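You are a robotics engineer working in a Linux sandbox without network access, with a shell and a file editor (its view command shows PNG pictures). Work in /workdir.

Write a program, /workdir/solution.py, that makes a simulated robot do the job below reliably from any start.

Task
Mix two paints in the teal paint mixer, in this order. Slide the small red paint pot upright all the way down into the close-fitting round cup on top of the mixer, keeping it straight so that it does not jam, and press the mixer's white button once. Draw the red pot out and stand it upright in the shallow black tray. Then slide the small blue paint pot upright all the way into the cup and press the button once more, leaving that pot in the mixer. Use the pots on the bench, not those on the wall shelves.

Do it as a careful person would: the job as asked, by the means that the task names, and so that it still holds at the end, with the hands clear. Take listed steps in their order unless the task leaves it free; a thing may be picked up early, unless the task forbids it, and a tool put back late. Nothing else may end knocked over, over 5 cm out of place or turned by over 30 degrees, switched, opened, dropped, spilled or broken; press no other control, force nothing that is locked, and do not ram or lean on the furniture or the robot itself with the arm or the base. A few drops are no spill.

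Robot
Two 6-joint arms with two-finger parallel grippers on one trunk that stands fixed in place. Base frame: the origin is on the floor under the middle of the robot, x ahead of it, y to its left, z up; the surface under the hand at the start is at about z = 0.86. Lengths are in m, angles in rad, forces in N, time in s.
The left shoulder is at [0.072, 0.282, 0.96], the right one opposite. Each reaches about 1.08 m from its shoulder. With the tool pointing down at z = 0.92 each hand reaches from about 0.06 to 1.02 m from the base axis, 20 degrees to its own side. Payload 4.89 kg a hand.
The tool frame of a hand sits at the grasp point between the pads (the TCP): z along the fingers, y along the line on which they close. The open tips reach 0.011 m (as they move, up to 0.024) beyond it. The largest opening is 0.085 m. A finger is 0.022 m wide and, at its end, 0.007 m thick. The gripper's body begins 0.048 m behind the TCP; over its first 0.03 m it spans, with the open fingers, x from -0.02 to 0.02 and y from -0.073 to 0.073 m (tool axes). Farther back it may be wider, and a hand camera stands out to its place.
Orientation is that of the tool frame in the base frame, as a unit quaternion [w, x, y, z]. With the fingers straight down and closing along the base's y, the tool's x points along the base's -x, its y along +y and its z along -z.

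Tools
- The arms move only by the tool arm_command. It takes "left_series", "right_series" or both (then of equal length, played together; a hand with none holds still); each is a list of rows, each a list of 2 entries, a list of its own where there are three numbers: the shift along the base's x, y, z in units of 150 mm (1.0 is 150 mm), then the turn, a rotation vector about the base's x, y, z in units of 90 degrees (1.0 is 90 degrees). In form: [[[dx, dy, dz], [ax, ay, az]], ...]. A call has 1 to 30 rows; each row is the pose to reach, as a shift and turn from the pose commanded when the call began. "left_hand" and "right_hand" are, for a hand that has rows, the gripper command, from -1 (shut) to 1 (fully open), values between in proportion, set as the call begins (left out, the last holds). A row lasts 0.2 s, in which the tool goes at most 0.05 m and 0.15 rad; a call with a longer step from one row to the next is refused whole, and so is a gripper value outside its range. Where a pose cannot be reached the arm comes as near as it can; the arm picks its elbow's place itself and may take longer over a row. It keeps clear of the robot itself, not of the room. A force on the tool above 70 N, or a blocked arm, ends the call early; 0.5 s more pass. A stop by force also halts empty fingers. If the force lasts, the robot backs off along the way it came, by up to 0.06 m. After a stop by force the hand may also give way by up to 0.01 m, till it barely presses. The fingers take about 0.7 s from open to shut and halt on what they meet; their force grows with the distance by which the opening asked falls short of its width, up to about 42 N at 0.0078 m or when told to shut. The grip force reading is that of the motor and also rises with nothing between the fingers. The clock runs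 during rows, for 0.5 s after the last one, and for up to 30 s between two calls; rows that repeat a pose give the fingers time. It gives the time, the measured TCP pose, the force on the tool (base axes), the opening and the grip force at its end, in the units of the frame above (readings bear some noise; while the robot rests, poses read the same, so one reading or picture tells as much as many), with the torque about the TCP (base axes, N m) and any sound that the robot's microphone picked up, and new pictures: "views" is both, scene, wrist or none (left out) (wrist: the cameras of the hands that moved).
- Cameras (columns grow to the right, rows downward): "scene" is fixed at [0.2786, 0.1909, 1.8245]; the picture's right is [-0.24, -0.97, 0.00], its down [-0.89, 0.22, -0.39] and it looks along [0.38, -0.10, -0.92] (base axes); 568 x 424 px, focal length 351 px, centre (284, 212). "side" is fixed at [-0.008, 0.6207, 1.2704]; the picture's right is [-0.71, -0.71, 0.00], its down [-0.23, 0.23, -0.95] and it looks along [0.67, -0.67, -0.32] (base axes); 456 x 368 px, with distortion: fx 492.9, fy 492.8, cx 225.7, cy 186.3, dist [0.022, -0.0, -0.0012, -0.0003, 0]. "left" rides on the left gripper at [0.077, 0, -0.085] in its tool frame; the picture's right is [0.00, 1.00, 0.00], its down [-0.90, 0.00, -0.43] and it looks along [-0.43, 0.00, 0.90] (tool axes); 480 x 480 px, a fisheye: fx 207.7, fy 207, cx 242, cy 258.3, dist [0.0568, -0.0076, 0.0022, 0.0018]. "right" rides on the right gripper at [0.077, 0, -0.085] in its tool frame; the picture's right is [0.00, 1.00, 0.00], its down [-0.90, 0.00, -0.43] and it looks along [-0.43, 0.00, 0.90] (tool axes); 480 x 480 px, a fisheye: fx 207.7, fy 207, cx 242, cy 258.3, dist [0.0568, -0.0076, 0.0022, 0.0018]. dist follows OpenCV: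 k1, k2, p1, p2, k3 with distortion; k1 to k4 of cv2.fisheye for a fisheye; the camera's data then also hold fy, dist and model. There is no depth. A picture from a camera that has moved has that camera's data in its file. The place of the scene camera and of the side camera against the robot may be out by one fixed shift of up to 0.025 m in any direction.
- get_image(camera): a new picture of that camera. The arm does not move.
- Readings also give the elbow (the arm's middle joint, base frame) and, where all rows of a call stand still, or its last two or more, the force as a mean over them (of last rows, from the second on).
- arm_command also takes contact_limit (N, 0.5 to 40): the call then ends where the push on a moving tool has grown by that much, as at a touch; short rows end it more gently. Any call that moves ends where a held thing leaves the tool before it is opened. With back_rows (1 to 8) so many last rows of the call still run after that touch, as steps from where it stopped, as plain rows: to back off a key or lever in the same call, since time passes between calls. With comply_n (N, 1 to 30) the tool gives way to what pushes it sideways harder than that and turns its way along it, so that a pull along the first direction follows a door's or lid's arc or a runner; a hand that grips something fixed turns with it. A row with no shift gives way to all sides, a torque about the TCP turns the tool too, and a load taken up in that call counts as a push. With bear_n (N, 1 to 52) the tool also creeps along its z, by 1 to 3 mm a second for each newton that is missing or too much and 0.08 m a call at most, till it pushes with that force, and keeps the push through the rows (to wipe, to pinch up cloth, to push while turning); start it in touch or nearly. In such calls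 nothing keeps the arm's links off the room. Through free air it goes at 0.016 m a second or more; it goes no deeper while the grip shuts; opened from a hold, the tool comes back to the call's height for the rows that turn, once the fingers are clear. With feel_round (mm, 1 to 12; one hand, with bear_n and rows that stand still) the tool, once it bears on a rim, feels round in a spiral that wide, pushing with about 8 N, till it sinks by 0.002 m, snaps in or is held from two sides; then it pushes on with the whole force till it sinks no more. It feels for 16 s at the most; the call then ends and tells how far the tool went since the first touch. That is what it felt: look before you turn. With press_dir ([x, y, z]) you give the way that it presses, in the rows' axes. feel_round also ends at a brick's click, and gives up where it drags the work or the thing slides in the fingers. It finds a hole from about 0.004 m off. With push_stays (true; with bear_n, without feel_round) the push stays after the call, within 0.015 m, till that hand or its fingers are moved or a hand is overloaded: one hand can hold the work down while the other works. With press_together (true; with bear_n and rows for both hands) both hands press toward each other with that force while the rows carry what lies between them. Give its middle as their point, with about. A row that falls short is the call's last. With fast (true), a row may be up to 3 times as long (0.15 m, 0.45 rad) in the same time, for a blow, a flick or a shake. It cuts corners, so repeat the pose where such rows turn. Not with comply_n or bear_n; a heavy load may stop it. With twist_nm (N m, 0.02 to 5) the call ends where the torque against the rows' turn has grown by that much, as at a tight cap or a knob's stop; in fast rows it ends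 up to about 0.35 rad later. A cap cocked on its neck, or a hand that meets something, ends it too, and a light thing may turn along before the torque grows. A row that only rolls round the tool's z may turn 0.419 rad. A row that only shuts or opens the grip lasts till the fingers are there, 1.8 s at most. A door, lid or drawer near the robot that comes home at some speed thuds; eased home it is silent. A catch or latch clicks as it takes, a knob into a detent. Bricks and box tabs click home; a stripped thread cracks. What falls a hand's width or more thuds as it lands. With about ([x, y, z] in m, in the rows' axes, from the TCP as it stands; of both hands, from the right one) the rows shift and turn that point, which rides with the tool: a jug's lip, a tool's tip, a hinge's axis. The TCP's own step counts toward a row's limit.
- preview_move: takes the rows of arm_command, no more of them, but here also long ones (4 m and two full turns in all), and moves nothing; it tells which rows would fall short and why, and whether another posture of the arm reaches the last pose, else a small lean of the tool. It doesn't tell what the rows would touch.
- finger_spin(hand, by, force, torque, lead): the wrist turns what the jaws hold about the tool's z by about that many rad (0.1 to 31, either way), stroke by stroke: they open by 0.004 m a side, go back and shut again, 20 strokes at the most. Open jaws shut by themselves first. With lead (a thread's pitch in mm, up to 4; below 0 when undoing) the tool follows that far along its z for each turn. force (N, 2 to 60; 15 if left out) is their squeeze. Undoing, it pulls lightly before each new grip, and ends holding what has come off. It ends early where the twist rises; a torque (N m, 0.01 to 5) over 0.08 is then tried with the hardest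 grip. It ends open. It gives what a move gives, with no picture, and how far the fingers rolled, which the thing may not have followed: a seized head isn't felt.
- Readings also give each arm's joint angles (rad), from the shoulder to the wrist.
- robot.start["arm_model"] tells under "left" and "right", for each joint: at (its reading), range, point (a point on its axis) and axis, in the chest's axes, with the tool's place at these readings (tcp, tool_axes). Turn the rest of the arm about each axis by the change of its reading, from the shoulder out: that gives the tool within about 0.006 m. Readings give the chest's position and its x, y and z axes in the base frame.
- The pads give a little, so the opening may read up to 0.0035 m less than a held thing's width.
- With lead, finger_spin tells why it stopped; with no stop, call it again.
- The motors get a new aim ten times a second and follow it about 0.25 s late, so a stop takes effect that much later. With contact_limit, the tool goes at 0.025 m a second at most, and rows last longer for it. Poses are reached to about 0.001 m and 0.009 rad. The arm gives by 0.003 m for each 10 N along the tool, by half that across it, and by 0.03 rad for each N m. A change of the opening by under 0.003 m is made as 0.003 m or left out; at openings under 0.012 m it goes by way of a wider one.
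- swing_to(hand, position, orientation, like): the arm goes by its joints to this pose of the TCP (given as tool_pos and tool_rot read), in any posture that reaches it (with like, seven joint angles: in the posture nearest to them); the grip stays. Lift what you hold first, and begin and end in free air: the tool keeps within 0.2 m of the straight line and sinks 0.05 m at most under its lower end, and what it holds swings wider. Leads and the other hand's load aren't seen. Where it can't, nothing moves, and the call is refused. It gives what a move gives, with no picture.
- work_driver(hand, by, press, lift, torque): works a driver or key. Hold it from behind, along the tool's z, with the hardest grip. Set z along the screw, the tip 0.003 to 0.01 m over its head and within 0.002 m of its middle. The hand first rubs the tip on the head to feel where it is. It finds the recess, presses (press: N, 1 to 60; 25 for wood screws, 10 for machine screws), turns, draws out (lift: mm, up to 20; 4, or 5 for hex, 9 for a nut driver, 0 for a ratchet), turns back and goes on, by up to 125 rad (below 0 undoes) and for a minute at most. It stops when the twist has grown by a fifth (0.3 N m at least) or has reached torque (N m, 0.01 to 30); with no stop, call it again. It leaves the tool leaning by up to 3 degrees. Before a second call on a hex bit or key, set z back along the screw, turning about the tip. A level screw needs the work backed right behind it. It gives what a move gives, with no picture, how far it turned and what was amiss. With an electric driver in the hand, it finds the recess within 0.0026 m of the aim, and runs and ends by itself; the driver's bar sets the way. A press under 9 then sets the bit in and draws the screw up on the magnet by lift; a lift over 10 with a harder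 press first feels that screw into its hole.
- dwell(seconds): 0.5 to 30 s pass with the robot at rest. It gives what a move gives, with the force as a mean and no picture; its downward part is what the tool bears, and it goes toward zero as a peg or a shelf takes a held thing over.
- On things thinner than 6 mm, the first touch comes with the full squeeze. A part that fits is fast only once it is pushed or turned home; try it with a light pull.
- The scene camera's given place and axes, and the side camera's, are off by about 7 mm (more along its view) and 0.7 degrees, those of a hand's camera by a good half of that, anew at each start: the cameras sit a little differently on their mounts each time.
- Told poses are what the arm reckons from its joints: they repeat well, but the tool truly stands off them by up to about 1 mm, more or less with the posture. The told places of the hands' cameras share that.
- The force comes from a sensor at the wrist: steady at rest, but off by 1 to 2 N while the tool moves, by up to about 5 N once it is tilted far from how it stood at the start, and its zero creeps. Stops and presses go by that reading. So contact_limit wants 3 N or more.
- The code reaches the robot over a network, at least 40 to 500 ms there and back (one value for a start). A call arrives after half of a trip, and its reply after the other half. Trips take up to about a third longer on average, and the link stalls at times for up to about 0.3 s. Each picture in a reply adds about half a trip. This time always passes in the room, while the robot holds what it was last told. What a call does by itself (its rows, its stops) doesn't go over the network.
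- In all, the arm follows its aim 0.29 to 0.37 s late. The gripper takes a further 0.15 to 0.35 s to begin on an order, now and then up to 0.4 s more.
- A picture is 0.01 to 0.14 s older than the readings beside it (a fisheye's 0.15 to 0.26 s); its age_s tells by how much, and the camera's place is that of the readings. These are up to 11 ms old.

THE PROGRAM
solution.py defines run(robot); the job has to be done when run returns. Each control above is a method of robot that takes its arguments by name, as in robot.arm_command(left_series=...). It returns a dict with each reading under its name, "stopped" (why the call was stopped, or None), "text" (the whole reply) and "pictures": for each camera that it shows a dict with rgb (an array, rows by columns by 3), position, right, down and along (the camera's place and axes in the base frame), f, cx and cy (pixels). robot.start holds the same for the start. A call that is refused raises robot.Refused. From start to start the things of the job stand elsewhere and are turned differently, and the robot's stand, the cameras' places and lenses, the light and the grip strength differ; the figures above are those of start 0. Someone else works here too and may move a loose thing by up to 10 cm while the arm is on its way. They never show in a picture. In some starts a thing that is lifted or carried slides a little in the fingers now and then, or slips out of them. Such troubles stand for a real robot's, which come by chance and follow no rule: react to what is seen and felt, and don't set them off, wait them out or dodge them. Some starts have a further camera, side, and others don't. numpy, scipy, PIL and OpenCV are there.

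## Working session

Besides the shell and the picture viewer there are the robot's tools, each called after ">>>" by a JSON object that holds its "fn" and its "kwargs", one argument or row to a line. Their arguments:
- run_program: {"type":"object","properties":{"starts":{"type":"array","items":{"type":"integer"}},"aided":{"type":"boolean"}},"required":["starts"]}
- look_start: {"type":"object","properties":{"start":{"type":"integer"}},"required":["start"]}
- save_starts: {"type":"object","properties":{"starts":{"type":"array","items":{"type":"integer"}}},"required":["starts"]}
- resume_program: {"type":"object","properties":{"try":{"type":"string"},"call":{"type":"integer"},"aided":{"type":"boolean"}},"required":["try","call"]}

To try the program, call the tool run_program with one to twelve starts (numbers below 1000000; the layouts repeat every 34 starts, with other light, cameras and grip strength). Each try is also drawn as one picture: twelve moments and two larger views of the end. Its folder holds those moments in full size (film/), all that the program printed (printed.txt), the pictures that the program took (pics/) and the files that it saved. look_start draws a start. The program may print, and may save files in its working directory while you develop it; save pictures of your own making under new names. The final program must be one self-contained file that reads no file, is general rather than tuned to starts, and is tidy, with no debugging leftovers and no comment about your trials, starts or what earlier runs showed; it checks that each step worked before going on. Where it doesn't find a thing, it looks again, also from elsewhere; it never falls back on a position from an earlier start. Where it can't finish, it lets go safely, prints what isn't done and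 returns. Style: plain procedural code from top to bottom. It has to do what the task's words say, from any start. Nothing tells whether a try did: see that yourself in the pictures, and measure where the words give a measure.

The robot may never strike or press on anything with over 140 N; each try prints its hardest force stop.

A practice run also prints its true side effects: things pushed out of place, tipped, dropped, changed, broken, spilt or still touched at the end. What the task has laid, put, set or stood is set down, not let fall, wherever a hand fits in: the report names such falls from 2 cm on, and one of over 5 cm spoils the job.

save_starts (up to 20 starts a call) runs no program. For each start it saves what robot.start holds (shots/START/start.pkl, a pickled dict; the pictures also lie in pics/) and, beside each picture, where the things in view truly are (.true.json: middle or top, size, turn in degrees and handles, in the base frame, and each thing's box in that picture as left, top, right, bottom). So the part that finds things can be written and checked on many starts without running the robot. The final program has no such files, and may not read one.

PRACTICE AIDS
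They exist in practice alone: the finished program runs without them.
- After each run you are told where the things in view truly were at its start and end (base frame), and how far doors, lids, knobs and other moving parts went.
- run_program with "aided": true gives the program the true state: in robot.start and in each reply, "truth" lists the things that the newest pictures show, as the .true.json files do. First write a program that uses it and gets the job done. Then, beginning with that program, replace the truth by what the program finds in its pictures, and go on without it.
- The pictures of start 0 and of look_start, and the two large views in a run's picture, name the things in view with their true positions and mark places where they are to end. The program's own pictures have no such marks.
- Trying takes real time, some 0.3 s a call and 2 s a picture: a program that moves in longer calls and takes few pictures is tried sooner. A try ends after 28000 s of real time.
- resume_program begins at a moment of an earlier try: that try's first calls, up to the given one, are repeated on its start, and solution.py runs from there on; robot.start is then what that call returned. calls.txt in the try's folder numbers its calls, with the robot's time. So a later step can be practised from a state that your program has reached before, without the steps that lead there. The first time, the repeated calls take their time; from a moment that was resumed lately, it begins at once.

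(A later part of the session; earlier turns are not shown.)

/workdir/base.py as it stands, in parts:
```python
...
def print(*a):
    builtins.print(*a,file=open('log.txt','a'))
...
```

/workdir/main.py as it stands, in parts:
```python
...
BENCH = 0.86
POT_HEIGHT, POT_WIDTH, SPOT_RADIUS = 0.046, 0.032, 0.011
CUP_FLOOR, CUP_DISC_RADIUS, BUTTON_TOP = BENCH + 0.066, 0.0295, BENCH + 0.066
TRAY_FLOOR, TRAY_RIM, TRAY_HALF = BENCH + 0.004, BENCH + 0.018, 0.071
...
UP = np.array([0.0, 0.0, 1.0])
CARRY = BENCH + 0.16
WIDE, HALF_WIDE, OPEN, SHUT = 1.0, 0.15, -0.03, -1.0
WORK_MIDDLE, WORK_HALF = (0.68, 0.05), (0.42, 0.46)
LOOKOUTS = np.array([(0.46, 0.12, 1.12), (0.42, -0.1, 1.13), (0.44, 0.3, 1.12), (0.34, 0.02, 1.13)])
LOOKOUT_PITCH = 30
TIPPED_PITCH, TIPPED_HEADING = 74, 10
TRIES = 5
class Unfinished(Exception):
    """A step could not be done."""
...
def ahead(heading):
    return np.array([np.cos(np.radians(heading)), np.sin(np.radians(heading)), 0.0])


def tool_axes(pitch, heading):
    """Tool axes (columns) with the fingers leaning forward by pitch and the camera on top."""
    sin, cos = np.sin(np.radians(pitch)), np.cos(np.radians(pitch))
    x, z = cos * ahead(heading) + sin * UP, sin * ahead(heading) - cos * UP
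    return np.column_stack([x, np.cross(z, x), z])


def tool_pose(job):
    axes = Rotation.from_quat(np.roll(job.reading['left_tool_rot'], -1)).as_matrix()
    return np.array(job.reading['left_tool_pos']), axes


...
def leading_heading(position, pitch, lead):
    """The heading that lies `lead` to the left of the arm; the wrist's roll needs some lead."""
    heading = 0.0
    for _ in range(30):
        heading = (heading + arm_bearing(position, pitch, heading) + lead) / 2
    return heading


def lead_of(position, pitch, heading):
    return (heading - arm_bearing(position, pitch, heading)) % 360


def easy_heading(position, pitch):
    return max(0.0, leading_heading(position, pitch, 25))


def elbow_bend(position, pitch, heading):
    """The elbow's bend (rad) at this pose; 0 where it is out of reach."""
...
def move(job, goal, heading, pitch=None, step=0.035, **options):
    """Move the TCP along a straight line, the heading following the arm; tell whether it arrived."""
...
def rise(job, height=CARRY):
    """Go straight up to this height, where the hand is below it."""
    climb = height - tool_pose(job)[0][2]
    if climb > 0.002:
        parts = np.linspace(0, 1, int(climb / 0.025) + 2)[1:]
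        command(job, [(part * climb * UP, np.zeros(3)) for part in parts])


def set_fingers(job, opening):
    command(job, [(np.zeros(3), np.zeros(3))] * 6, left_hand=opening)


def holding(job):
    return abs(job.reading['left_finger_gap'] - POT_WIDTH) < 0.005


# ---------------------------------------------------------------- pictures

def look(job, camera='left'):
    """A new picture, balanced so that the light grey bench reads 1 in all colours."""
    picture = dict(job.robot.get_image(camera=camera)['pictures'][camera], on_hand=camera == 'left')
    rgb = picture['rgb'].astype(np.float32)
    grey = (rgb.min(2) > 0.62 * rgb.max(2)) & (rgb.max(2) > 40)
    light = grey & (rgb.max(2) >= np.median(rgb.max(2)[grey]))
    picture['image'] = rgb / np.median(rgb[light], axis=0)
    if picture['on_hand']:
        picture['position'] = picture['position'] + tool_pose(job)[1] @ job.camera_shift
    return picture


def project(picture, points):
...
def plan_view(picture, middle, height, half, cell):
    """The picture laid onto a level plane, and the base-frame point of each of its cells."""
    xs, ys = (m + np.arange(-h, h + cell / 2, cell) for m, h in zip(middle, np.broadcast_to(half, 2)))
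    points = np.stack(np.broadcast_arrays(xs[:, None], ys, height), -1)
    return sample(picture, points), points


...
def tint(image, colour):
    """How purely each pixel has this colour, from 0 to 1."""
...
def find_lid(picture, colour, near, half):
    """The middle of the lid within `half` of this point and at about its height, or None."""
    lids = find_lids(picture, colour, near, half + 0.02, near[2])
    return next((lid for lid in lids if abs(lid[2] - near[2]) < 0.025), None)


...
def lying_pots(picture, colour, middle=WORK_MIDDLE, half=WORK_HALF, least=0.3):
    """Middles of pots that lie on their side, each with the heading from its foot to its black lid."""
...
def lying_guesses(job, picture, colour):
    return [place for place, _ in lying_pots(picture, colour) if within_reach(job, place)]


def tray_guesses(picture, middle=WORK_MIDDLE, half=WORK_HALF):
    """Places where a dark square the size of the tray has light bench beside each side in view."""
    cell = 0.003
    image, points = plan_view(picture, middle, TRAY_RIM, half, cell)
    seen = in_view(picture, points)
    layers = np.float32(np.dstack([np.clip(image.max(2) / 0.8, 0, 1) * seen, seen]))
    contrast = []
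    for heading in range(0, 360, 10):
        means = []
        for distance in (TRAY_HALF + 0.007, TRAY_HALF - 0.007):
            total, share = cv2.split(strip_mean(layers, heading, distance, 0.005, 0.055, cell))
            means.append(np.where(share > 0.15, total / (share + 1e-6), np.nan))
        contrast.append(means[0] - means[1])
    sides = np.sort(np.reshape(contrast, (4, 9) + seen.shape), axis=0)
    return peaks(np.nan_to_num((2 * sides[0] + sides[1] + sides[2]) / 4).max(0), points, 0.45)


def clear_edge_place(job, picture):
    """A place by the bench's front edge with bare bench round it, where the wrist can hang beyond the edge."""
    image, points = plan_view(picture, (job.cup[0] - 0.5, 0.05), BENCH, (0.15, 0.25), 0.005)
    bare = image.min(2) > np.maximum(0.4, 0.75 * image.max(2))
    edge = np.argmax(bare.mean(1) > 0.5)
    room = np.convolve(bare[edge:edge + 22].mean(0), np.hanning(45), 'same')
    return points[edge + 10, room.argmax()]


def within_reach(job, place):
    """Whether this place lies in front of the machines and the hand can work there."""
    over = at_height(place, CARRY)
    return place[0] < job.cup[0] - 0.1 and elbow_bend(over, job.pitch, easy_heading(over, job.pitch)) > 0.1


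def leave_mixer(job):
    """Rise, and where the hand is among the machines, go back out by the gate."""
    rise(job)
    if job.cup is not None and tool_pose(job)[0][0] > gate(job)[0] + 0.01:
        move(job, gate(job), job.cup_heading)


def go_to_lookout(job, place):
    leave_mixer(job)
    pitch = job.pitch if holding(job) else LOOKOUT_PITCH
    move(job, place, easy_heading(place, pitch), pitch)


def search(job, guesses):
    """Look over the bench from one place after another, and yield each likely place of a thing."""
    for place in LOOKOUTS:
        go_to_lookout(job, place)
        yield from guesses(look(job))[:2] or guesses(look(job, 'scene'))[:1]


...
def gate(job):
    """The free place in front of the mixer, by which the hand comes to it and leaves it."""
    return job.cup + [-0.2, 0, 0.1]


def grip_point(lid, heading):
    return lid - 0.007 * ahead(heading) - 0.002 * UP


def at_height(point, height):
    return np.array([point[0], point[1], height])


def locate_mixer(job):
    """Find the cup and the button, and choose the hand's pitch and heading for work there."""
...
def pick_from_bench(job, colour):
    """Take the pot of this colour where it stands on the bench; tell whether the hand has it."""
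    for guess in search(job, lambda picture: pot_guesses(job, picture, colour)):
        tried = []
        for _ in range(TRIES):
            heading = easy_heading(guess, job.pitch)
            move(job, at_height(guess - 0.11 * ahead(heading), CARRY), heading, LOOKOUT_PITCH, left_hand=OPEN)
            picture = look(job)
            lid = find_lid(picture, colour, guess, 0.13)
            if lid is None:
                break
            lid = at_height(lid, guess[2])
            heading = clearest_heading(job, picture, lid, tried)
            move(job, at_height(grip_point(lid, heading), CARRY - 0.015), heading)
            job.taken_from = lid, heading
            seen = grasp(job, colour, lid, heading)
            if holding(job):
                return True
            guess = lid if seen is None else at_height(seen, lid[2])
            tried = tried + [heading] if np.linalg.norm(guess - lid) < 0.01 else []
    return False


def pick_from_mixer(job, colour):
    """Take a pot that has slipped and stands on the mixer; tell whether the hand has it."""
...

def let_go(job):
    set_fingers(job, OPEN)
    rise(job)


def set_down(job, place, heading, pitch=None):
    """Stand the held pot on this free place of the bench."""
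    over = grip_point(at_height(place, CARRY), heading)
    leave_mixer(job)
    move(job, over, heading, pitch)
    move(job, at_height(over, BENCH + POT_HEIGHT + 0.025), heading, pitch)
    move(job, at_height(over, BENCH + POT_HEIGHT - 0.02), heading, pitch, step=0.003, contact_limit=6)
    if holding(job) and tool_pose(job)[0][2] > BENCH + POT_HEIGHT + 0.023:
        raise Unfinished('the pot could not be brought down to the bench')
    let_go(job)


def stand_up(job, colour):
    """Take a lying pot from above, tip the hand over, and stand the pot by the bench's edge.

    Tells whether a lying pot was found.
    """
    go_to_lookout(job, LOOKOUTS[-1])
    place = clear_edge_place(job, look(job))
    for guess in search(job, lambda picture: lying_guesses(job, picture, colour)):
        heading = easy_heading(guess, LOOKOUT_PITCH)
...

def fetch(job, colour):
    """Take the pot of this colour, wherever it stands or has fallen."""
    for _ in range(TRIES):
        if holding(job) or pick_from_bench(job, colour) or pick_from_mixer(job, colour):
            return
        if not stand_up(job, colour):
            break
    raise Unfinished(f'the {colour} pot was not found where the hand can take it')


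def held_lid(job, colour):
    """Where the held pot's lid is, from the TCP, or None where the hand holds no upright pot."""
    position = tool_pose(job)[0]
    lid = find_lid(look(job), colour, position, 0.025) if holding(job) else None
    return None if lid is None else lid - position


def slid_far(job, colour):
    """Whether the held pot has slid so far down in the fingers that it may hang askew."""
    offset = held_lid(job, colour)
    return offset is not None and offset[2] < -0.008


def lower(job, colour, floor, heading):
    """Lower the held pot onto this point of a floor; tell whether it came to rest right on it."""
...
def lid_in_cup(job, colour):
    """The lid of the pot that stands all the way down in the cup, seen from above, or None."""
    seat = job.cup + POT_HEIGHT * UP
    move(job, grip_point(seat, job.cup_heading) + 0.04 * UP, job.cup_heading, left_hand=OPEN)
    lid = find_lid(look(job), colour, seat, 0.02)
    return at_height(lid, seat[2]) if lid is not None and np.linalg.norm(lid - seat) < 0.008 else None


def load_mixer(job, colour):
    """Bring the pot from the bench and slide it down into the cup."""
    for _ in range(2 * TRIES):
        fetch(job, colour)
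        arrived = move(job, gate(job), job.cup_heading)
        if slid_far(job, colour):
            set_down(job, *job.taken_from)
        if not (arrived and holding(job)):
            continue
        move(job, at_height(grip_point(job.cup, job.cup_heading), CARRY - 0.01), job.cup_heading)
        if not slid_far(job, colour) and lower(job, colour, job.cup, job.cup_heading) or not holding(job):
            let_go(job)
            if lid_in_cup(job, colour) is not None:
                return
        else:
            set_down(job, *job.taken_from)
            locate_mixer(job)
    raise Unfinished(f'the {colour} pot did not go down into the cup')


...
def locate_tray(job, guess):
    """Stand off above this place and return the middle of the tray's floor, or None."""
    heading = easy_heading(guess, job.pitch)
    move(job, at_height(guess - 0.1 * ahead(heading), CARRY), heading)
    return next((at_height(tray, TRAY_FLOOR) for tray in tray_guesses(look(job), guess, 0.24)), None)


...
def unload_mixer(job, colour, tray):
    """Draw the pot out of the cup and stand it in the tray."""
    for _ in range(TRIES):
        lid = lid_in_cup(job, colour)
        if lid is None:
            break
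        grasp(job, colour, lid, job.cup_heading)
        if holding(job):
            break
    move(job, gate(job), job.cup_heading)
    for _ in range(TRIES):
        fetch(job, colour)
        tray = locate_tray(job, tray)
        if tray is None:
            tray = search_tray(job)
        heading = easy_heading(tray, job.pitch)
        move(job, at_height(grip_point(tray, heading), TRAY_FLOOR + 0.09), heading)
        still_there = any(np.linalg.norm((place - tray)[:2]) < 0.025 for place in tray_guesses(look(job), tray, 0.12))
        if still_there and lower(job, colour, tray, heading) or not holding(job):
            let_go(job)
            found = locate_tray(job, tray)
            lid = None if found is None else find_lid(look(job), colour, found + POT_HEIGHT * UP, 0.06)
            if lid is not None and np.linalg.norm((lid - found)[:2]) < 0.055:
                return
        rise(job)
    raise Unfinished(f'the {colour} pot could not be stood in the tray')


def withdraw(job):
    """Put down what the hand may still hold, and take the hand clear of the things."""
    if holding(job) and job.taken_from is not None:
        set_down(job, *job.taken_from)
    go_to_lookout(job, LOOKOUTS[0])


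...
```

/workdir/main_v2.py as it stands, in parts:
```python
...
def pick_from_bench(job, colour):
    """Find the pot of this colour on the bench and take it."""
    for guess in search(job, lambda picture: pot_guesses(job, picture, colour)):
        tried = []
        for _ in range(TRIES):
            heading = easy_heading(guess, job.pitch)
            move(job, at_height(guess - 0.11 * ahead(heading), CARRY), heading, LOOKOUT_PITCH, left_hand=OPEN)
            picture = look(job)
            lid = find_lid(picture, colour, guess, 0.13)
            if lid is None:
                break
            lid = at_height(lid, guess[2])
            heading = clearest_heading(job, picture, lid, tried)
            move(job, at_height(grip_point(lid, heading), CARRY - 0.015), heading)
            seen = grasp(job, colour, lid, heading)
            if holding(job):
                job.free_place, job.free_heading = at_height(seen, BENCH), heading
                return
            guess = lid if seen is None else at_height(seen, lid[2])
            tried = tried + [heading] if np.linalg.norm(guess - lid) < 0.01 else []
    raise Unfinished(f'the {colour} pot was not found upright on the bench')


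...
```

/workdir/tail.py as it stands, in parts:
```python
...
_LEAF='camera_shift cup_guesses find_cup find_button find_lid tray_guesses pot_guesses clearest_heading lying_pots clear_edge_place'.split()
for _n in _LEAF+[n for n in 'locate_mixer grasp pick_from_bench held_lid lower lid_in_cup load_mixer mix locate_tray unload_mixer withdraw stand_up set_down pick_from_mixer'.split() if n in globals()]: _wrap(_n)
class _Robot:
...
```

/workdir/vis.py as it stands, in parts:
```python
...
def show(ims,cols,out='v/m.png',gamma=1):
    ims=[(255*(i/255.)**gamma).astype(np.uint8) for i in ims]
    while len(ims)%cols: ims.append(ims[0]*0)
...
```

View /workdir/runs/018_start9/film.png

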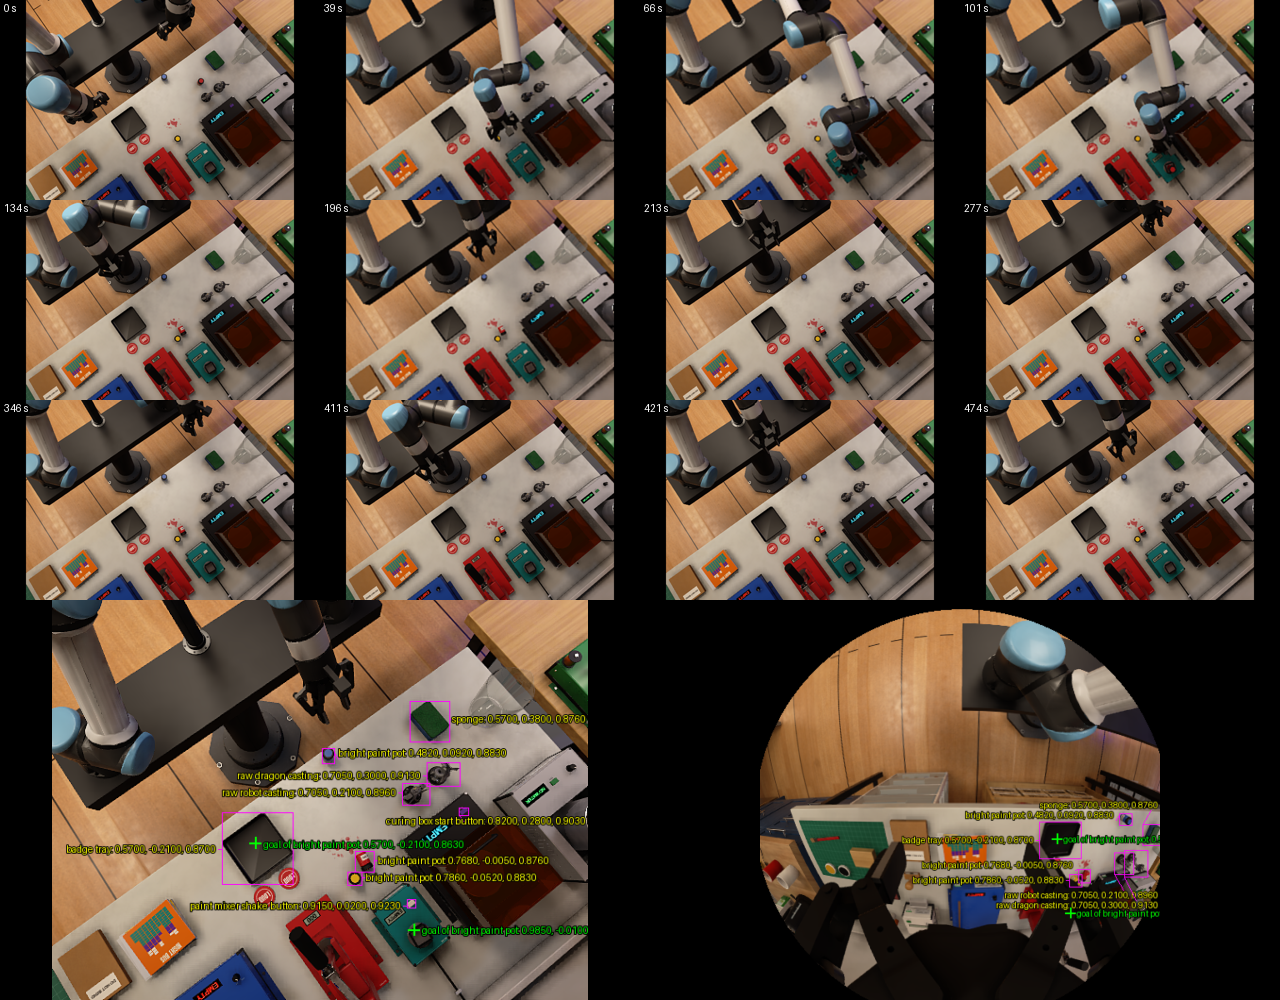

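```bash
cd /workdir && cat > t1.py <<'E'
import pickle,re,numpy as np,cv2,main as M
from vis import show
ims=[]
for r,cup in (('018_start1',(.935,-.01)),('018_start3',(.935,.04))):
    L=open(f'runs/{r}/log.txt').read()
    k=int(re.search(r'pick_from_mixer blue.*?pic (\d+)',L,re.S).group(1))
    P=pickle.load(open(f'runs/{r}/pics.pkl','rb')); p=P[k]
    print([t for t in p['truth'] if 'pot' in t['name'] and t['centre'][2]>.92])
    ims.append(p['rgb'])
    im=M.plan_view(dict(p,image=p['rgb']),cup,.94,.12,.0005)[0][:480,:480][::-1,::-1]; ims.append(np.ascontiguousarray(im))
show(ims,2,gamma=.7)
E
python t1.py
```

```text
[{'name': 'bright paint pot', 'centre': [0.853, -0.015, 0.937], 'size': [0.033, 0.033, 0.046], 'yaw': 104.0, 'tilt': 88, 'foot_top_z': [0.917, 0.956]}]
[{'name': 'bright paint pot', 'centre': [0.88, 0.038, 0.937], 'size': [0.033, 0.033, 0.046], 'yaw': 103.0, 'tilt': 88, 'foot_top_z': [0.919, 0.954]}]
```

View /workdir/v/m.png

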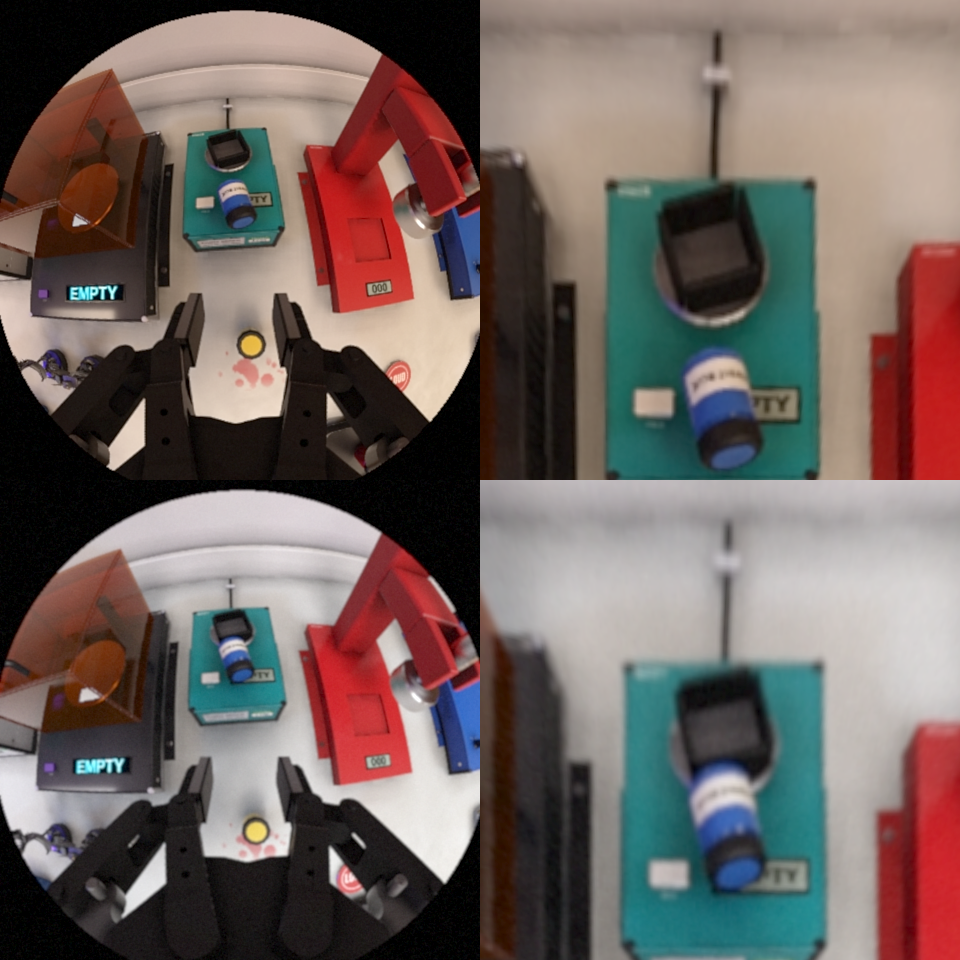

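```bash
cd /workdir && python - <<'E'
import re
s=open('main.py').read()
def swap(a,b):
    global s
    assert s.count(a)==1,(s.count(a),a)
    s=s.replace(a,b)
def cut(name):
    global s
    m=re.search(r'^def %s\(.*?(?=^def |^# -----)'%name,s,re.S|re.M); s=s[:m.start()]+s[m.end():]; return m.group(0)
def put(name,text):
    global s
    m=re.search(r'^def %s\(.*?(?=^def |^# -----)'%name,s,re.S|re.M); s=s[:m.start()]+text.strip('\n')+'\n\n\n'+s[m.end():]

swap("WIDE, HALF_WIDE, OPEN, SHUT = 1.0, 0.15, -0.03, -1.0","WIDE, ROUND_ENDS, ROUND_SIDES, OPEN, SHUT = 1.0, 0.5, 0.1, -0.03, -1.0")
at=cut('at_height'); gate=cut('gate'); gp=cut('grip_point')
swap("def tool_axes(",at+"def tool_axes(")
put('holding','''
def holding(job):
    """Whether the fingers are shut on a pot's sides."""
    return abs(job.reading['left_finger_gap'] - POT_WIDTH) < 0.005


def empty(job):
    """Whether the fingers, told to shut, have nothing between them."""
    return job.reading['left_finger_gap'] < POT_WIDTH / 2


def let_go(job):
    """Open the fingers by a few millimetres a side and lift the hand away."""
    set_fingers(job, OPEN if job.reading['left_finger_gap'] < POT_WIDTH + 0.005 else WIDE)
    rise(job)


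'''+gp)
s=s.replace('''def let_go(job):
    set_fingers(job, OPEN)
    rise(job)


''','')
swap("def leave_mixer(",gate+"def leave_mixer(")
put('clear_edge_place','''
def clear_place(job, picture):
    """A place with bare bench round it and from it to the front edge, beyond which the wrist can hang."""
    image, points = plan_view(picture, (job.cup[0] - 0.45, 0.05), BENCH, (0.2, 0.25), 0.005)
    bare = image.min(2) > np.maximum(0.4, 0.75 * image.max(2))
    edge = min(np.argmax(bare.mean(1) > 0.5), 40)
    room = np.convolve(bare[edge:edge + 38].mean(0), np.hanning(45), 'same')
    return points[edge + 26, room.argmax()]
''')
swap("def tray_guesses(",'''def lying_on_mixer(job, picture, colour):
    """The middle of a pot that lies on the mixer's top, or None."""
    image, points = plan_view(picture, job.cup - [0.03, 0, 0], CUP_FLOOR + 0.015, (0.09, 0.055), 0.002)
    paint = tint(image, colour) > 0.6
    return points[paint].mean(0) if paint.sum() > 60 else None


def tray_guesses(''')
put('set_down','''
def set_down(job, place, heading, pitch=None):
    """Lower the held pot onto this free place till it touches and let go; tell whether it was held to the end."""
    over = grip_point(at_height(place, CARRY), heading)
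    leave_mixer(job)
    if move(job, over, heading, pitch) and move(job, at_height(over, BENCH + 0.085), heading, pitch):
        move(job, at_height(over, BENCH + 0.015), heading, pitch, step=0.003, contact_limit=6)
    held = not empty(job)
    if held and tool_pose(job)[0][2] > BENCH + 0.08:
        raise Unfinished('the pot could not be brought down to the bench')
    let_go(job)
    return held
''')
put('stand_up','''
def clasp(job, grip, heading, pitch):
    """Come down round a lying pot, shut the fingers and lift; tell whether they have it."""
    arrived = (move(job, at_height(grip, CARRY - 0.02), heading, pitch, contact_limit=10)
               and move(job, grip, heading, pitch, contact_limit=6))
    if arrived:
        set_fingers(job, SHUT)
        if not move(job, grip + 0.02 * UP, heading, pitch, contact_limit=10):
            let_go(job)
            return False
    rise(job)
    return arrived and not empty(job)


def bring_forward(job, middle, place):
    """Take a pot that lies far back with the leaning hand, and lay it on this place."""
    move(job, gate(job), job.cup_heading, left_hand=WIDE)
    if clasp(job, middle + 0.009 * UP, job.cup_heading, job.pitch):
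        set_down(job, place, easy_heading(place, job.pitch))


def lift_from_above(job, grip, lead, place):
    """Take a lying pot with the upright hand, which turns only over this free place; tell whether it has the pot."""
    aloft = at_height(place, CARRY)
    for turn in (lead_of(aloft, 0, TIPPED_HEADING), lead):
        move(job, aloft, leading_heading(aloft, 0, turn), 0)
    caught = clasp(job, grip, leading_heading(grip, 0, lead), 0)
    for turn in (lead, lead_of(aloft, 0, TIPPED_HEADING)):
        move(job, aloft, leading_heading(aloft, 0, turn), 0)
    return caught and not empty(job)


def stand_up(job, colour, place):
    """Take a lying pot by its sides, tip the hand over, and stand the pot on this place.

    Where the fingers find no room beside it, it is first taken by its ends and laid there.
    """
    by_ends = False
    for guess in search(job, lambda picture: lying_guesses(job, picture, colour)):
        heading = easy_heading(guess, LOOKOUT_PITCH)
        move(job, at_height(guess - 0.08 * ahead(heading), CARRY), heading, LOOKOUT_PITCH,
             left_hand=ROUND_ENDS if by_ends else ROUND_SIDES)
        found = lying_pots(look(job), colour, guess, 0.07, 0.45)
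        if not found:
            continue
        middle, heading = found[0]
        lead = np.clip(lead_of(middle, 0, heading), 10, 350)
        if elbow_bend(at_height(middle, CARRY), 0, heading) < 0.1:
            bring_forward(job, middle, place)
        elif by_ends:
            by_ends = False
            if lift_from_above(job, at_height(middle, BENCH + 0.041), 90 + lead % 180, place):
                set_down(job, place, 90, 0)
        elif lift_from_above(job, at_height(middle + 0.005 * ahead(heading), BENCH + 0.028), lead, place):
            set_down(job, place, TIPPED_HEADING, TIPPED_PITCH)
            return
        else:
            by_ends = True
''')
put('fetch','''
def fetch(job, colour):
    """Take the pot of this colour, wherever it stands or has fallen."""
    for _ in range(TRIES):
        if holding(job) or pick_from_bench(job, colour) or pick_from_mixer(job, colour):
            return
        fallen = lying_on_mixer(job, look(job), colour)
        go_to_lookout(job, LOOKOUTS[-1])
        place = clear_place(job, look(job))
        job.free_place = place, easy_heading(place, job.pitch)
        if fallen is not None:
            bring_forward(job, fallen, place)
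        stand_up(job, colour, place)
    raise Unfinished(f'the {colour} pot was not found where the hand can take it')
''')
put('slid_far','''
def well_held(job, colour):
    """Whether the hand holds the pot upright, and it has not slid far down in the fingers."""
    offset = held_lid(job, colour)
    return offset is not None and offset[2] > -0.008
''')
put('lower','''
def slide_into_cup(job, colour):
    """Carry the held pot over the cup and lower it; tell whether it came to rest on the cup's floor."""
    for stop in (gate(job), at_height(grip_point(job.cup, job.cup_heading), CARRY - 0.01)):
        if not (move(job, stop, job.cup_heading) and well_held(job, colour)):
            return False
    for clearance in (0.03, -0.008):
        offset = held_lid(job, colour)
        if offset is None:
            return False
        gentle = {} if clearance > 0 else {'contact_limit': 6, 'step': 0.003}
        move(job, job.cup + (POT_HEIGHT + clearance) * UP - offset, job.cup_heading, **gentle)
    offset = held_lid(job, colour)
    return offset is not None and tool_pose(job)[0][2] + offset[2] < CUP_FLOOR + POT_HEIGHT + 0.005
''')
put('load_mixer','''
def load_mixer(job, colour):
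    """Bring the pot from the bench and leave it all the way down in the cup."""
    for _ in range(2 * TRIES):
        fetch(job, colour)
        if slide_into_cup(job, colour):
            let_go(job)
            if lid_in_cup(job, colour) is not None:
                return
        elif not empty(job):
            set_down(job, *job.free_place)
            locate_mixer(job)
    raise Unfinished(f'the {colour} pot did not go down into the cup')
''')
swap('''        heading = easy_heading(tray, job.pitch)
        move(job, at_height(grip_point(tray, heading), TRAY_FLOOR + 0.09), heading)
        still_there = any(np.linalg.norm((place - tray)[:2]) < 0.025 for place in tray_guesses(look(job), tray, 0.12))
        if still_there and lower(job, colour, tray, heading) or not holding(job):
            let_go(job)
            found = locate_tray(job, tray)
            lid = None if found is None else find_lid(look(job), colour, found + POT_HEIGHT * UP, 0.06)
            if lid is not None and np.linalg.norm((lid - found)[:2]) < 0.055:
                return
        rise(job)
''','''        heading = easy_heading(tray, job.pitch)
        move(job, at_height(grip_point(tray, heading), CARRY), heading)
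        still_there = any(np.linalg.norm((place - tray)[:2]) < 0.025 for place in tray_guesses(look(job), tray, 0.12))
        if still_there and not empty(job) and set_down(job, tray, heading):
            found = locate_tray(job, tray)
            lid = None if found is None else find_lid(look(job), colour, found + POT_HEIGHT * UP, 0.06)
            if lid is not None and np.linalg.norm((lid - found)[:2]) < 0.055:
                return
''')
s=s.replace('taken_from','free_place')
open('main.py','w').write(s)
t=open('tail.py').read()
t=t.replace("clear_edge_place","clear_place lying_on_mixer").replace("held_lid lower","held_lid slide_into_cup clasp bring_forward lift_from_above fetch")
open('tail.py','w').write(t)
E
python -m pyflakes main.py 2>/dev/null; python -c "import main"; sed -n '/^def pick_from_mixer/,/^def held_lid/p' main.py; grep -c "held_lid red$\|held_lid blue$" runs/01[78]*/log.txt | head -3; grep -A2 "held_lid [rb]" runs/01[345678]*/log.txt | grep "find_lid.*None" | head
```

```text
def pick_from_mixer(job, colour):
    """Take a pot that has slipped and stands on the mixer; tell whether the hand has it."""
    move(job, gate(job), job.cup_heading, left_hand=OPEN)
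    lid = find_lid(look(job), colour, job.cup + POT_HEIGHT * UP, 0.12)
    if lid is not None:
        move(job, at_height(grip_point(lid, job.cup_heading), CARRY), job.cup_heading)
        grasp(job, colour, lid, job.cup_heading)
        leave_mixer(job)
    return holding(job)


def set_down(job, place, heading, pitch=None):
    """Lower the held pot onto this free place till it touches and let go; tell whether it was held to the end."""
    over = grip_point(at_height(place, CARRY), heading)
    leave_mixer(job)
    if move(job, over, heading, pitch) and move(job, at_height(over, BENCH + 0.085), heading, pitch):
        move(job, at_height(over, BENCH + 0.015), heading, pitch, step=0.003, contact_limit=6)
    held = not empty(job)
    if held and tool_pose(job)[0][2] > BENCH + 0.08:
        raise Unfinished('the pot could not be brought down to the bench')
    let_go(job)
    return held


def clasp(job, grip, heading, pitch):
    """Come down round a lying pot, shut the fingers and lift; tell whether they have it."""
    arrived = (move(job, at_height(grip, CARRY - 0.02), heading, pitch, contact_limit=10)
               and move(job, grip, heading, pitch, contact_limit=6))
    if arrived:
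        set_fingers(job, SHUT)
        if not move(job, grip + 0.02 * UP, heading, pitch, contact_limit=10):
            let_go(job)
            return False
    rise(job)
    return arrived and not empty(job)


def bring_forward(job, middle, place):
    """Take a pot that lies far back with the leaning hand, and lay it on this place."""
    move(job, gate(job), job.cup_heading, left_hand=WIDE)
    if clasp(job, middle + 0.009 * UP, job.cup_heading, job.pitch):
        set_down(job, place, easy_heading(place, job.pitch))


def lift_from_above(job, grip, lead, place):
    """Take a lying pot with the upright hand, which turns only over this free place; tell whether it has the pot."""
    aloft = at_height(place, CARRY)
    for turn in (lead_of(aloft, 0, TIPPED_HEADING), lead):
        move(job, aloft, leading_heading(aloft, 0, turn), 0)
    caught = clasp(job, grip, leading_heading(grip, 0, lead), 0)
    for turn in (lead, lead_of(aloft, 0, TIPPED_HEADING)):
        move(job, aloft, leading_heading(aloft, 0, turn), 0)
    return caught and not empty(job)


def stand_up(job, colour, place):
    """Take a lying pot by its sides, tip the hand over, and stand the pot on this place.

    Where the fingers find no room beside it, it is first taken by its ends and laid there.
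    """
    by_ends = False
    for guess in search(job, lambda picture: lying_guesses(job, picture, colour)):
        heading = easy_heading(guess, LOOKOUT_PITCH)
        move(job, at_height(guess - 0.08 * ahead(heading), CARRY), heading, LOOKOUT_PITCH,
             left_hand=ROUND_ENDS if by_ends else ROUND_SIDES)
        found = lying_pots(look(job), colour, guess, 0.07, 0.45)
        if not found:
            continue
        middle, heading = found[0]
        lead = np.clip(lead_of(middle, 0, heading), 10, 350)
        if elbow_bend(at_height(middle, CARRY), 0, heading) < 0.1:
            bring_forward(job, middle, place)
        elif by_ends:
            by_ends = False
            if lift_from_above(job, at_height(middle, BENCH + 0.041), 90 + lead % 180, place):
                set_down(job, place, 90, 0)
        elif lift_from_above(job, at_height(middle + 0.005 * ahead(heading), BENCH + 0.028), lead, place):
            set_down(job, place, TIPPED_HEADING, TIPPED_PITCH)
            return
        else:
            by_ends = True


def fetch(job, colour):
    """Take the pot of this colour, wherever it stands or has fallen."""
    for _ in range(TRIES):
        if holding(job) or pick_from_bench(job, colour) or pick_from_mixer(job, colour):
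            return
        fallen = lying_on_mixer(job, look(job), colour)
        go_to_lookout(job, LOOKOUTS[-1])
        place = clear_place(job, look(job))
        job.free_place = place, easy_heading(place, job.pitch)
        if fallen is not None:
            bring_forward(job, fallen, place)
        stand_up(job, colour, place)
    raise Unfinished(f'the {colour} pot was not found where the hand can take it')


def held_lid(job, colour):
runs/017_start10/log.txt:13
runs/017_start17/log.txt:13
runs/017_start2/log.txt:14
runs/014_start12/log.txt-   -> find_lid blue [ 0.7352 -0.0606  1.0256] = None
runs/014_start12/log.txt-   -> find_lid blue [ 0.7347 -0.0599  1.0257] = None
runs/014_start12/log.txt-   -> find_lid blue [ 0.7348 -0.06    1.0258] = None
runs/014_start12/log.txt-   -> find_lid blue [ 0.7347 -0.0601  1.026 ] = None
runs/014_start12/log.txt-   -> find_lid blue [ 0.7353 -0.0608  1.0258] = None
runs/014_start12/log.txt-   -> find_lid blue [ 0.7348 -0.0604  1.0261] = None
runs/014_start12/log.txt-   -> find_lid blue [ 0.7349 -0.0608  1.0257] = None
runs/014_start12/log.txt-   -> find_lid blue [ 0.735  -0.061   1.0258] = None
runs/014_start12/log.txt-   -> find_lid blue [ 0.7352 -0.0611  1.0259] = None
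runs/014_start12/log.txt-   -> find_lid blue [ 0.7358 -0.0601  1.026 ] = None
```

```bash
cd /workdir && cat > buildr.py <<'E'
import sys,re
r,colour=sys.argv[1:3]
L=open(f'runs/{r}/log.txt').read()
g=lambda k:[float(x) for x in re.findall(k+r'.* = \[(.*)\]',L)[0].split()]
open('solution.py','w').write(open('main.py').read()+open('tail.py').read()+f'''
def _run(robot):
    job = SimpleNamespace(robot=robot, reading=robot.start, camera_shift=np.array({g('camera_shift')}), pitch=38,
                          cup=np.array({g('find_cup')}), cup_heading=0.0, button=np.array({g('find_button')}), free_place=None)
    for job.pitch in range(38, 60, 4):
        job.cup_heading = max(-4.0, leading_heading(job.cup, job.pitch, 14))
        if elbow_bend(job.cup + 0.085 * UP, job.pitch, job.cup_heading) > 0.3:
            break
    job.reading=robot.dwell(seconds=0.5)
    try:
        fetch(job,'{colour}'); print('fetched',well_held(job,'{colour}'))
    except Unfinished as e: print(e)
    withdraw(job)
''')
E
for s in 9 6 1 3; do grep -A4 "FAULT now" runs/018_start$s/log.txt | cut -c1-100; done; grep -n "stand_up\|held th\|stopped" runs/014_start17/log.txt runs/014_start10/log.txt| cut -c1-170 | head -20; python buildr.py 018_start9 red
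```

```text
  FAULT now
  #72 arm_c t 119.7 [0.9469, -0.0094, 1.0212] F [-2.0, -1.3, -1.7] gap 0.0325 
  #73 arm_c t 121.7 [0.817, -0.0105, 1.0253] F [-1.4, -1.4, -1.4] gap 0.0388 
  #74 arm_c t 123.9 [0.817, -0.0105, 1.0253] F [-1.3, -1.6, -1.5] gap 0.0 
  pick_from_bench red
   FAULT now
   #74 arm_c t 92.8 [0.5892, -0.0538, 1.0226] F [-1.8, -0.9, 0.9] gap 0.0325 
   #75 arm_c t 94.3 [0.4722, -0.1281, 1.0191] F [-2.4, -0.8, 1.7] gap 0.038 heard: thud 
   #76 arm_c t 96.2 [0.4724, -0.128, 1.0201] F [-2.2, -0.8, 1.9] gap 0.0 
   #77 pic 28 left ([0.608, -0.168, 0.88], 88)
  FAULT now
  #100 arm_c t 169.8 [0.8636, -0.0094, 1.0147] F [-0.2, -0.7, -0.5] gap 0.0324 
  #101 arm_c t 171.5 [0.9282, -0.0091, 1.0095] F [-0.8, -0.7, 0.0] gap 0.0388 
  #102 arm_c t 174.1 [0.9282, -0.0091, 1.0096] F [-0.5, -0.9, -0.3] gap 0.0 
  held_lid blue
  FAULT now
  #99 arm_c t 160.4 [0.8643, 0.0398, 1.0146] F [-2.2, -0.4, 0.0] gap 0.0325 
  #100 arm_c t 162.1 [0.9281, 0.0399, 1.0105] F [-2.2, -0.6, 0.8] gap 0.0388 
  #101 arm_c t 164.3 [0.9288, 0.04, 1.0098] F [-2.2, 0.0, 0.4] gap 0.0 
  held_lid blue
runs/014_start17/log.txt:57:  #34 arm_c t 53.2 [0.6678, -0.013, 1.026] F [-0.3, -1.5, -1.4] gap 0.0 heard: thud stopped in row 12 (left hand): the held thing left the too
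runs/014_start17/log.txt:85:  stand_up red
runs/014_start17/log.txt:95:   #56 arm_c t 91.5 [0.681, -0.0076, 0.9217] F [-0.7, 0.8, 1.3] gap 0.0491 stopped in row 4 (left hand): the force on the tool changed by as m
runs/014_start17/log.txt:108:   #67 arm_c t 120.3 [0.6811, -0.0071, 0.9216] F [0.5, 1.0, 0.9] gap 0.0491 stopped in row 4 (left hand): the force on the tool changed by as
runs/014_start17/log.txt:125:   #81 arm_c t 158.4 [0.6838, -0.0152, 0.9526] F [2.1, -0.6, 0.7] gap 0.0321 stopped in row 16 (left hand): the arm was blocked (hand on some
runs/014_start10/log.txt:75:   #40 arm_c t 74.7 [0.8776, -0.059, 0.971] F [0.2, 0.1, 1.7] gap 0.0324 stopped in row 14 (left hand): the force on the tool changed by as mu
runs/014_start10/log.txt:143:   #81 arm_c t 137.2 [0.4632, -0.1404, 0.9081] F [0.2, 0.2, 1.3] gap 0.0315 stopped in row 14 (left hand): the force on the tool changed by a
runs/014_start10/log.txt:207:  stand_up blue
runs/014_start10/log.txt:225:    #130 arm_c t 244.0 [0.4943, 0.0503, 0.8951] F [0.1, 0.5, 1.7] gap 0.0324 stopped in row 15 (left hand): the force on the tool changed by 
runs/014_start10/log.txt:228:  -> stand_up = True
runs/014_start10/log.txt:246:    #143 arm_c t 267.5 [0.4972, 0.0502, 1.0145] F [0.3, 0.9, 1.0] gap 0.0 stopped in row 5 (left hand): the held thing left the tool; the com
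runs/014_start10/log.txt:272:  stand_up blue
runs/014_start10/log.txt:294:    #174 arm_c t 348.0 [0.4974, 0.05, 0.8943] F [-0.1, 0.5, 1.9] gap 0.0315 stopped in row 15 (left hand): the force on the tool changed by a
runs/014_start10/log.txt:297:  -> stand_up = True
runs/014_start10/log.txt:338:   #195 arm_c t 385.2 [0.8769, -0.0586, 0.9699] F [0.7, 0.6, 2.2] gap 0.0315 stopped in row 14 (left hand): the force on the tool changed by 
```

>>> {"fn": "resume_program", "kwargs": {
  "try": "018_start9",
  "call": 74,
  "aided": true
}}

```text
start 9: the program ran to its end; ended at 338 s after 84 calls; force stops 0; side effects: none; picture: runs/019_start9/film.png
truly, at the start (base frame, m): bright paint pot middle [0.62, 0.236, 0.883], turned 39.0 degrees; paint mixer cup top [0.985, -0.01, 0.926], turned -90.0 degrees; paint mixer shake button middle [0.915, 0.02, 0.923], slid to -0.0 (shut 0.0, open 0.002); badge tray inside top [0.57, -0.21, 0.863], turned 0.0 degrees; bright paint pot middle [0.482, 0.092, 0.883], turned 10.0 degrees; badge press lever middle [0.848, -0.2, 1.191], turned to -0.0 degrees (shut 0.0, open 35.0); badge tray middle [0.57, -0.21, 0.87], turned 0.0 degrees; badge blank middle [0.685, -0.27, 0.862], turned -90.0 degrees; badge blank middle [0.685, -0.19, 0.862], turned -90.0 degrees; badge press ram middle [0.87, -0.2, 1.043], slid to -0.0 (shut 0.0, open 0.087); sponge middle [0.57, 0.38, 0.876]; raw robot casting middle [0.705, 0.21, 0.896], turned -90.0 degrees
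truly, at the end (base frame, m): bright paint pot middle [0.565, -0.046, 0.883], turned -88.0 degrees; paint mixer cup top [0.985, -0.01, 0.926], turned 83.0 degrees; paint mixer shake button middle [0.915, 0.02, 0.923], slid to -0.0 (shut 0.0, open 0.002); badge tray inside top [0.57, -0.21, 0.863], turned 0.0 degrees; bright paint pot middle [0.482, 0.092, 0.883], turned 10.0 degrees; raw robot casting middle [0.705, 0.21, 0.896], turned -90.0 degrees; sponge middle [0.57, 0.38, 0.876]; raw dragon casting middle [0.705, 0.3, 0.913], turned -90.0 degrees; badge tray middle [0.57, -0.21, 0.87], turned 0.0 degrees; bright paint pot middle [0.786, -0.05, 0.883], turned 0.0 degrees; curing box start button middle [0.82, 0.28, 0.903], slid to -0.0 (shut 0.0, open 0.002)
truly, parts that move: paint mixer shake button slides from 0 (shut) to 2 (open) mm: -0 at the start, -0 to 2.5 on the way, -0 at the end; badge press lever turns from 0 (shut) to 35 (open) degrees: -0 at the start, -0 to -0 on the way, -0 at the end; badge press ram slides from 0 (shut) to 87 (open) mm: -0 at the start, -0 to -0 on the way, -0 at the end; curing box start button slides from 0 (shut) to 2 (open) mm: -0 at the start, -0 to -0 on the way, -0 at the end; curing box hood turns from 0 (shut) to 85 (open) degrees: -0 at the start, -0 to -0 on the way, -0 at the end; sleeve sealer dwell knob turns from 0 (shut) to 60 (open) degrees: 0 at the start, 0 to 0 on the way, 0 at the end; paint mixer spinning cup turns from 0 (shut) to 360 (open) degrees: 0 at the start, -534 to 397.5 on the way, -533 at the end; ultrasonic bath start button slides from 0 (shut) to 2 (open) mm: -0 at the start, -0 to -0 on the way, -0 at the end
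fetched True
```

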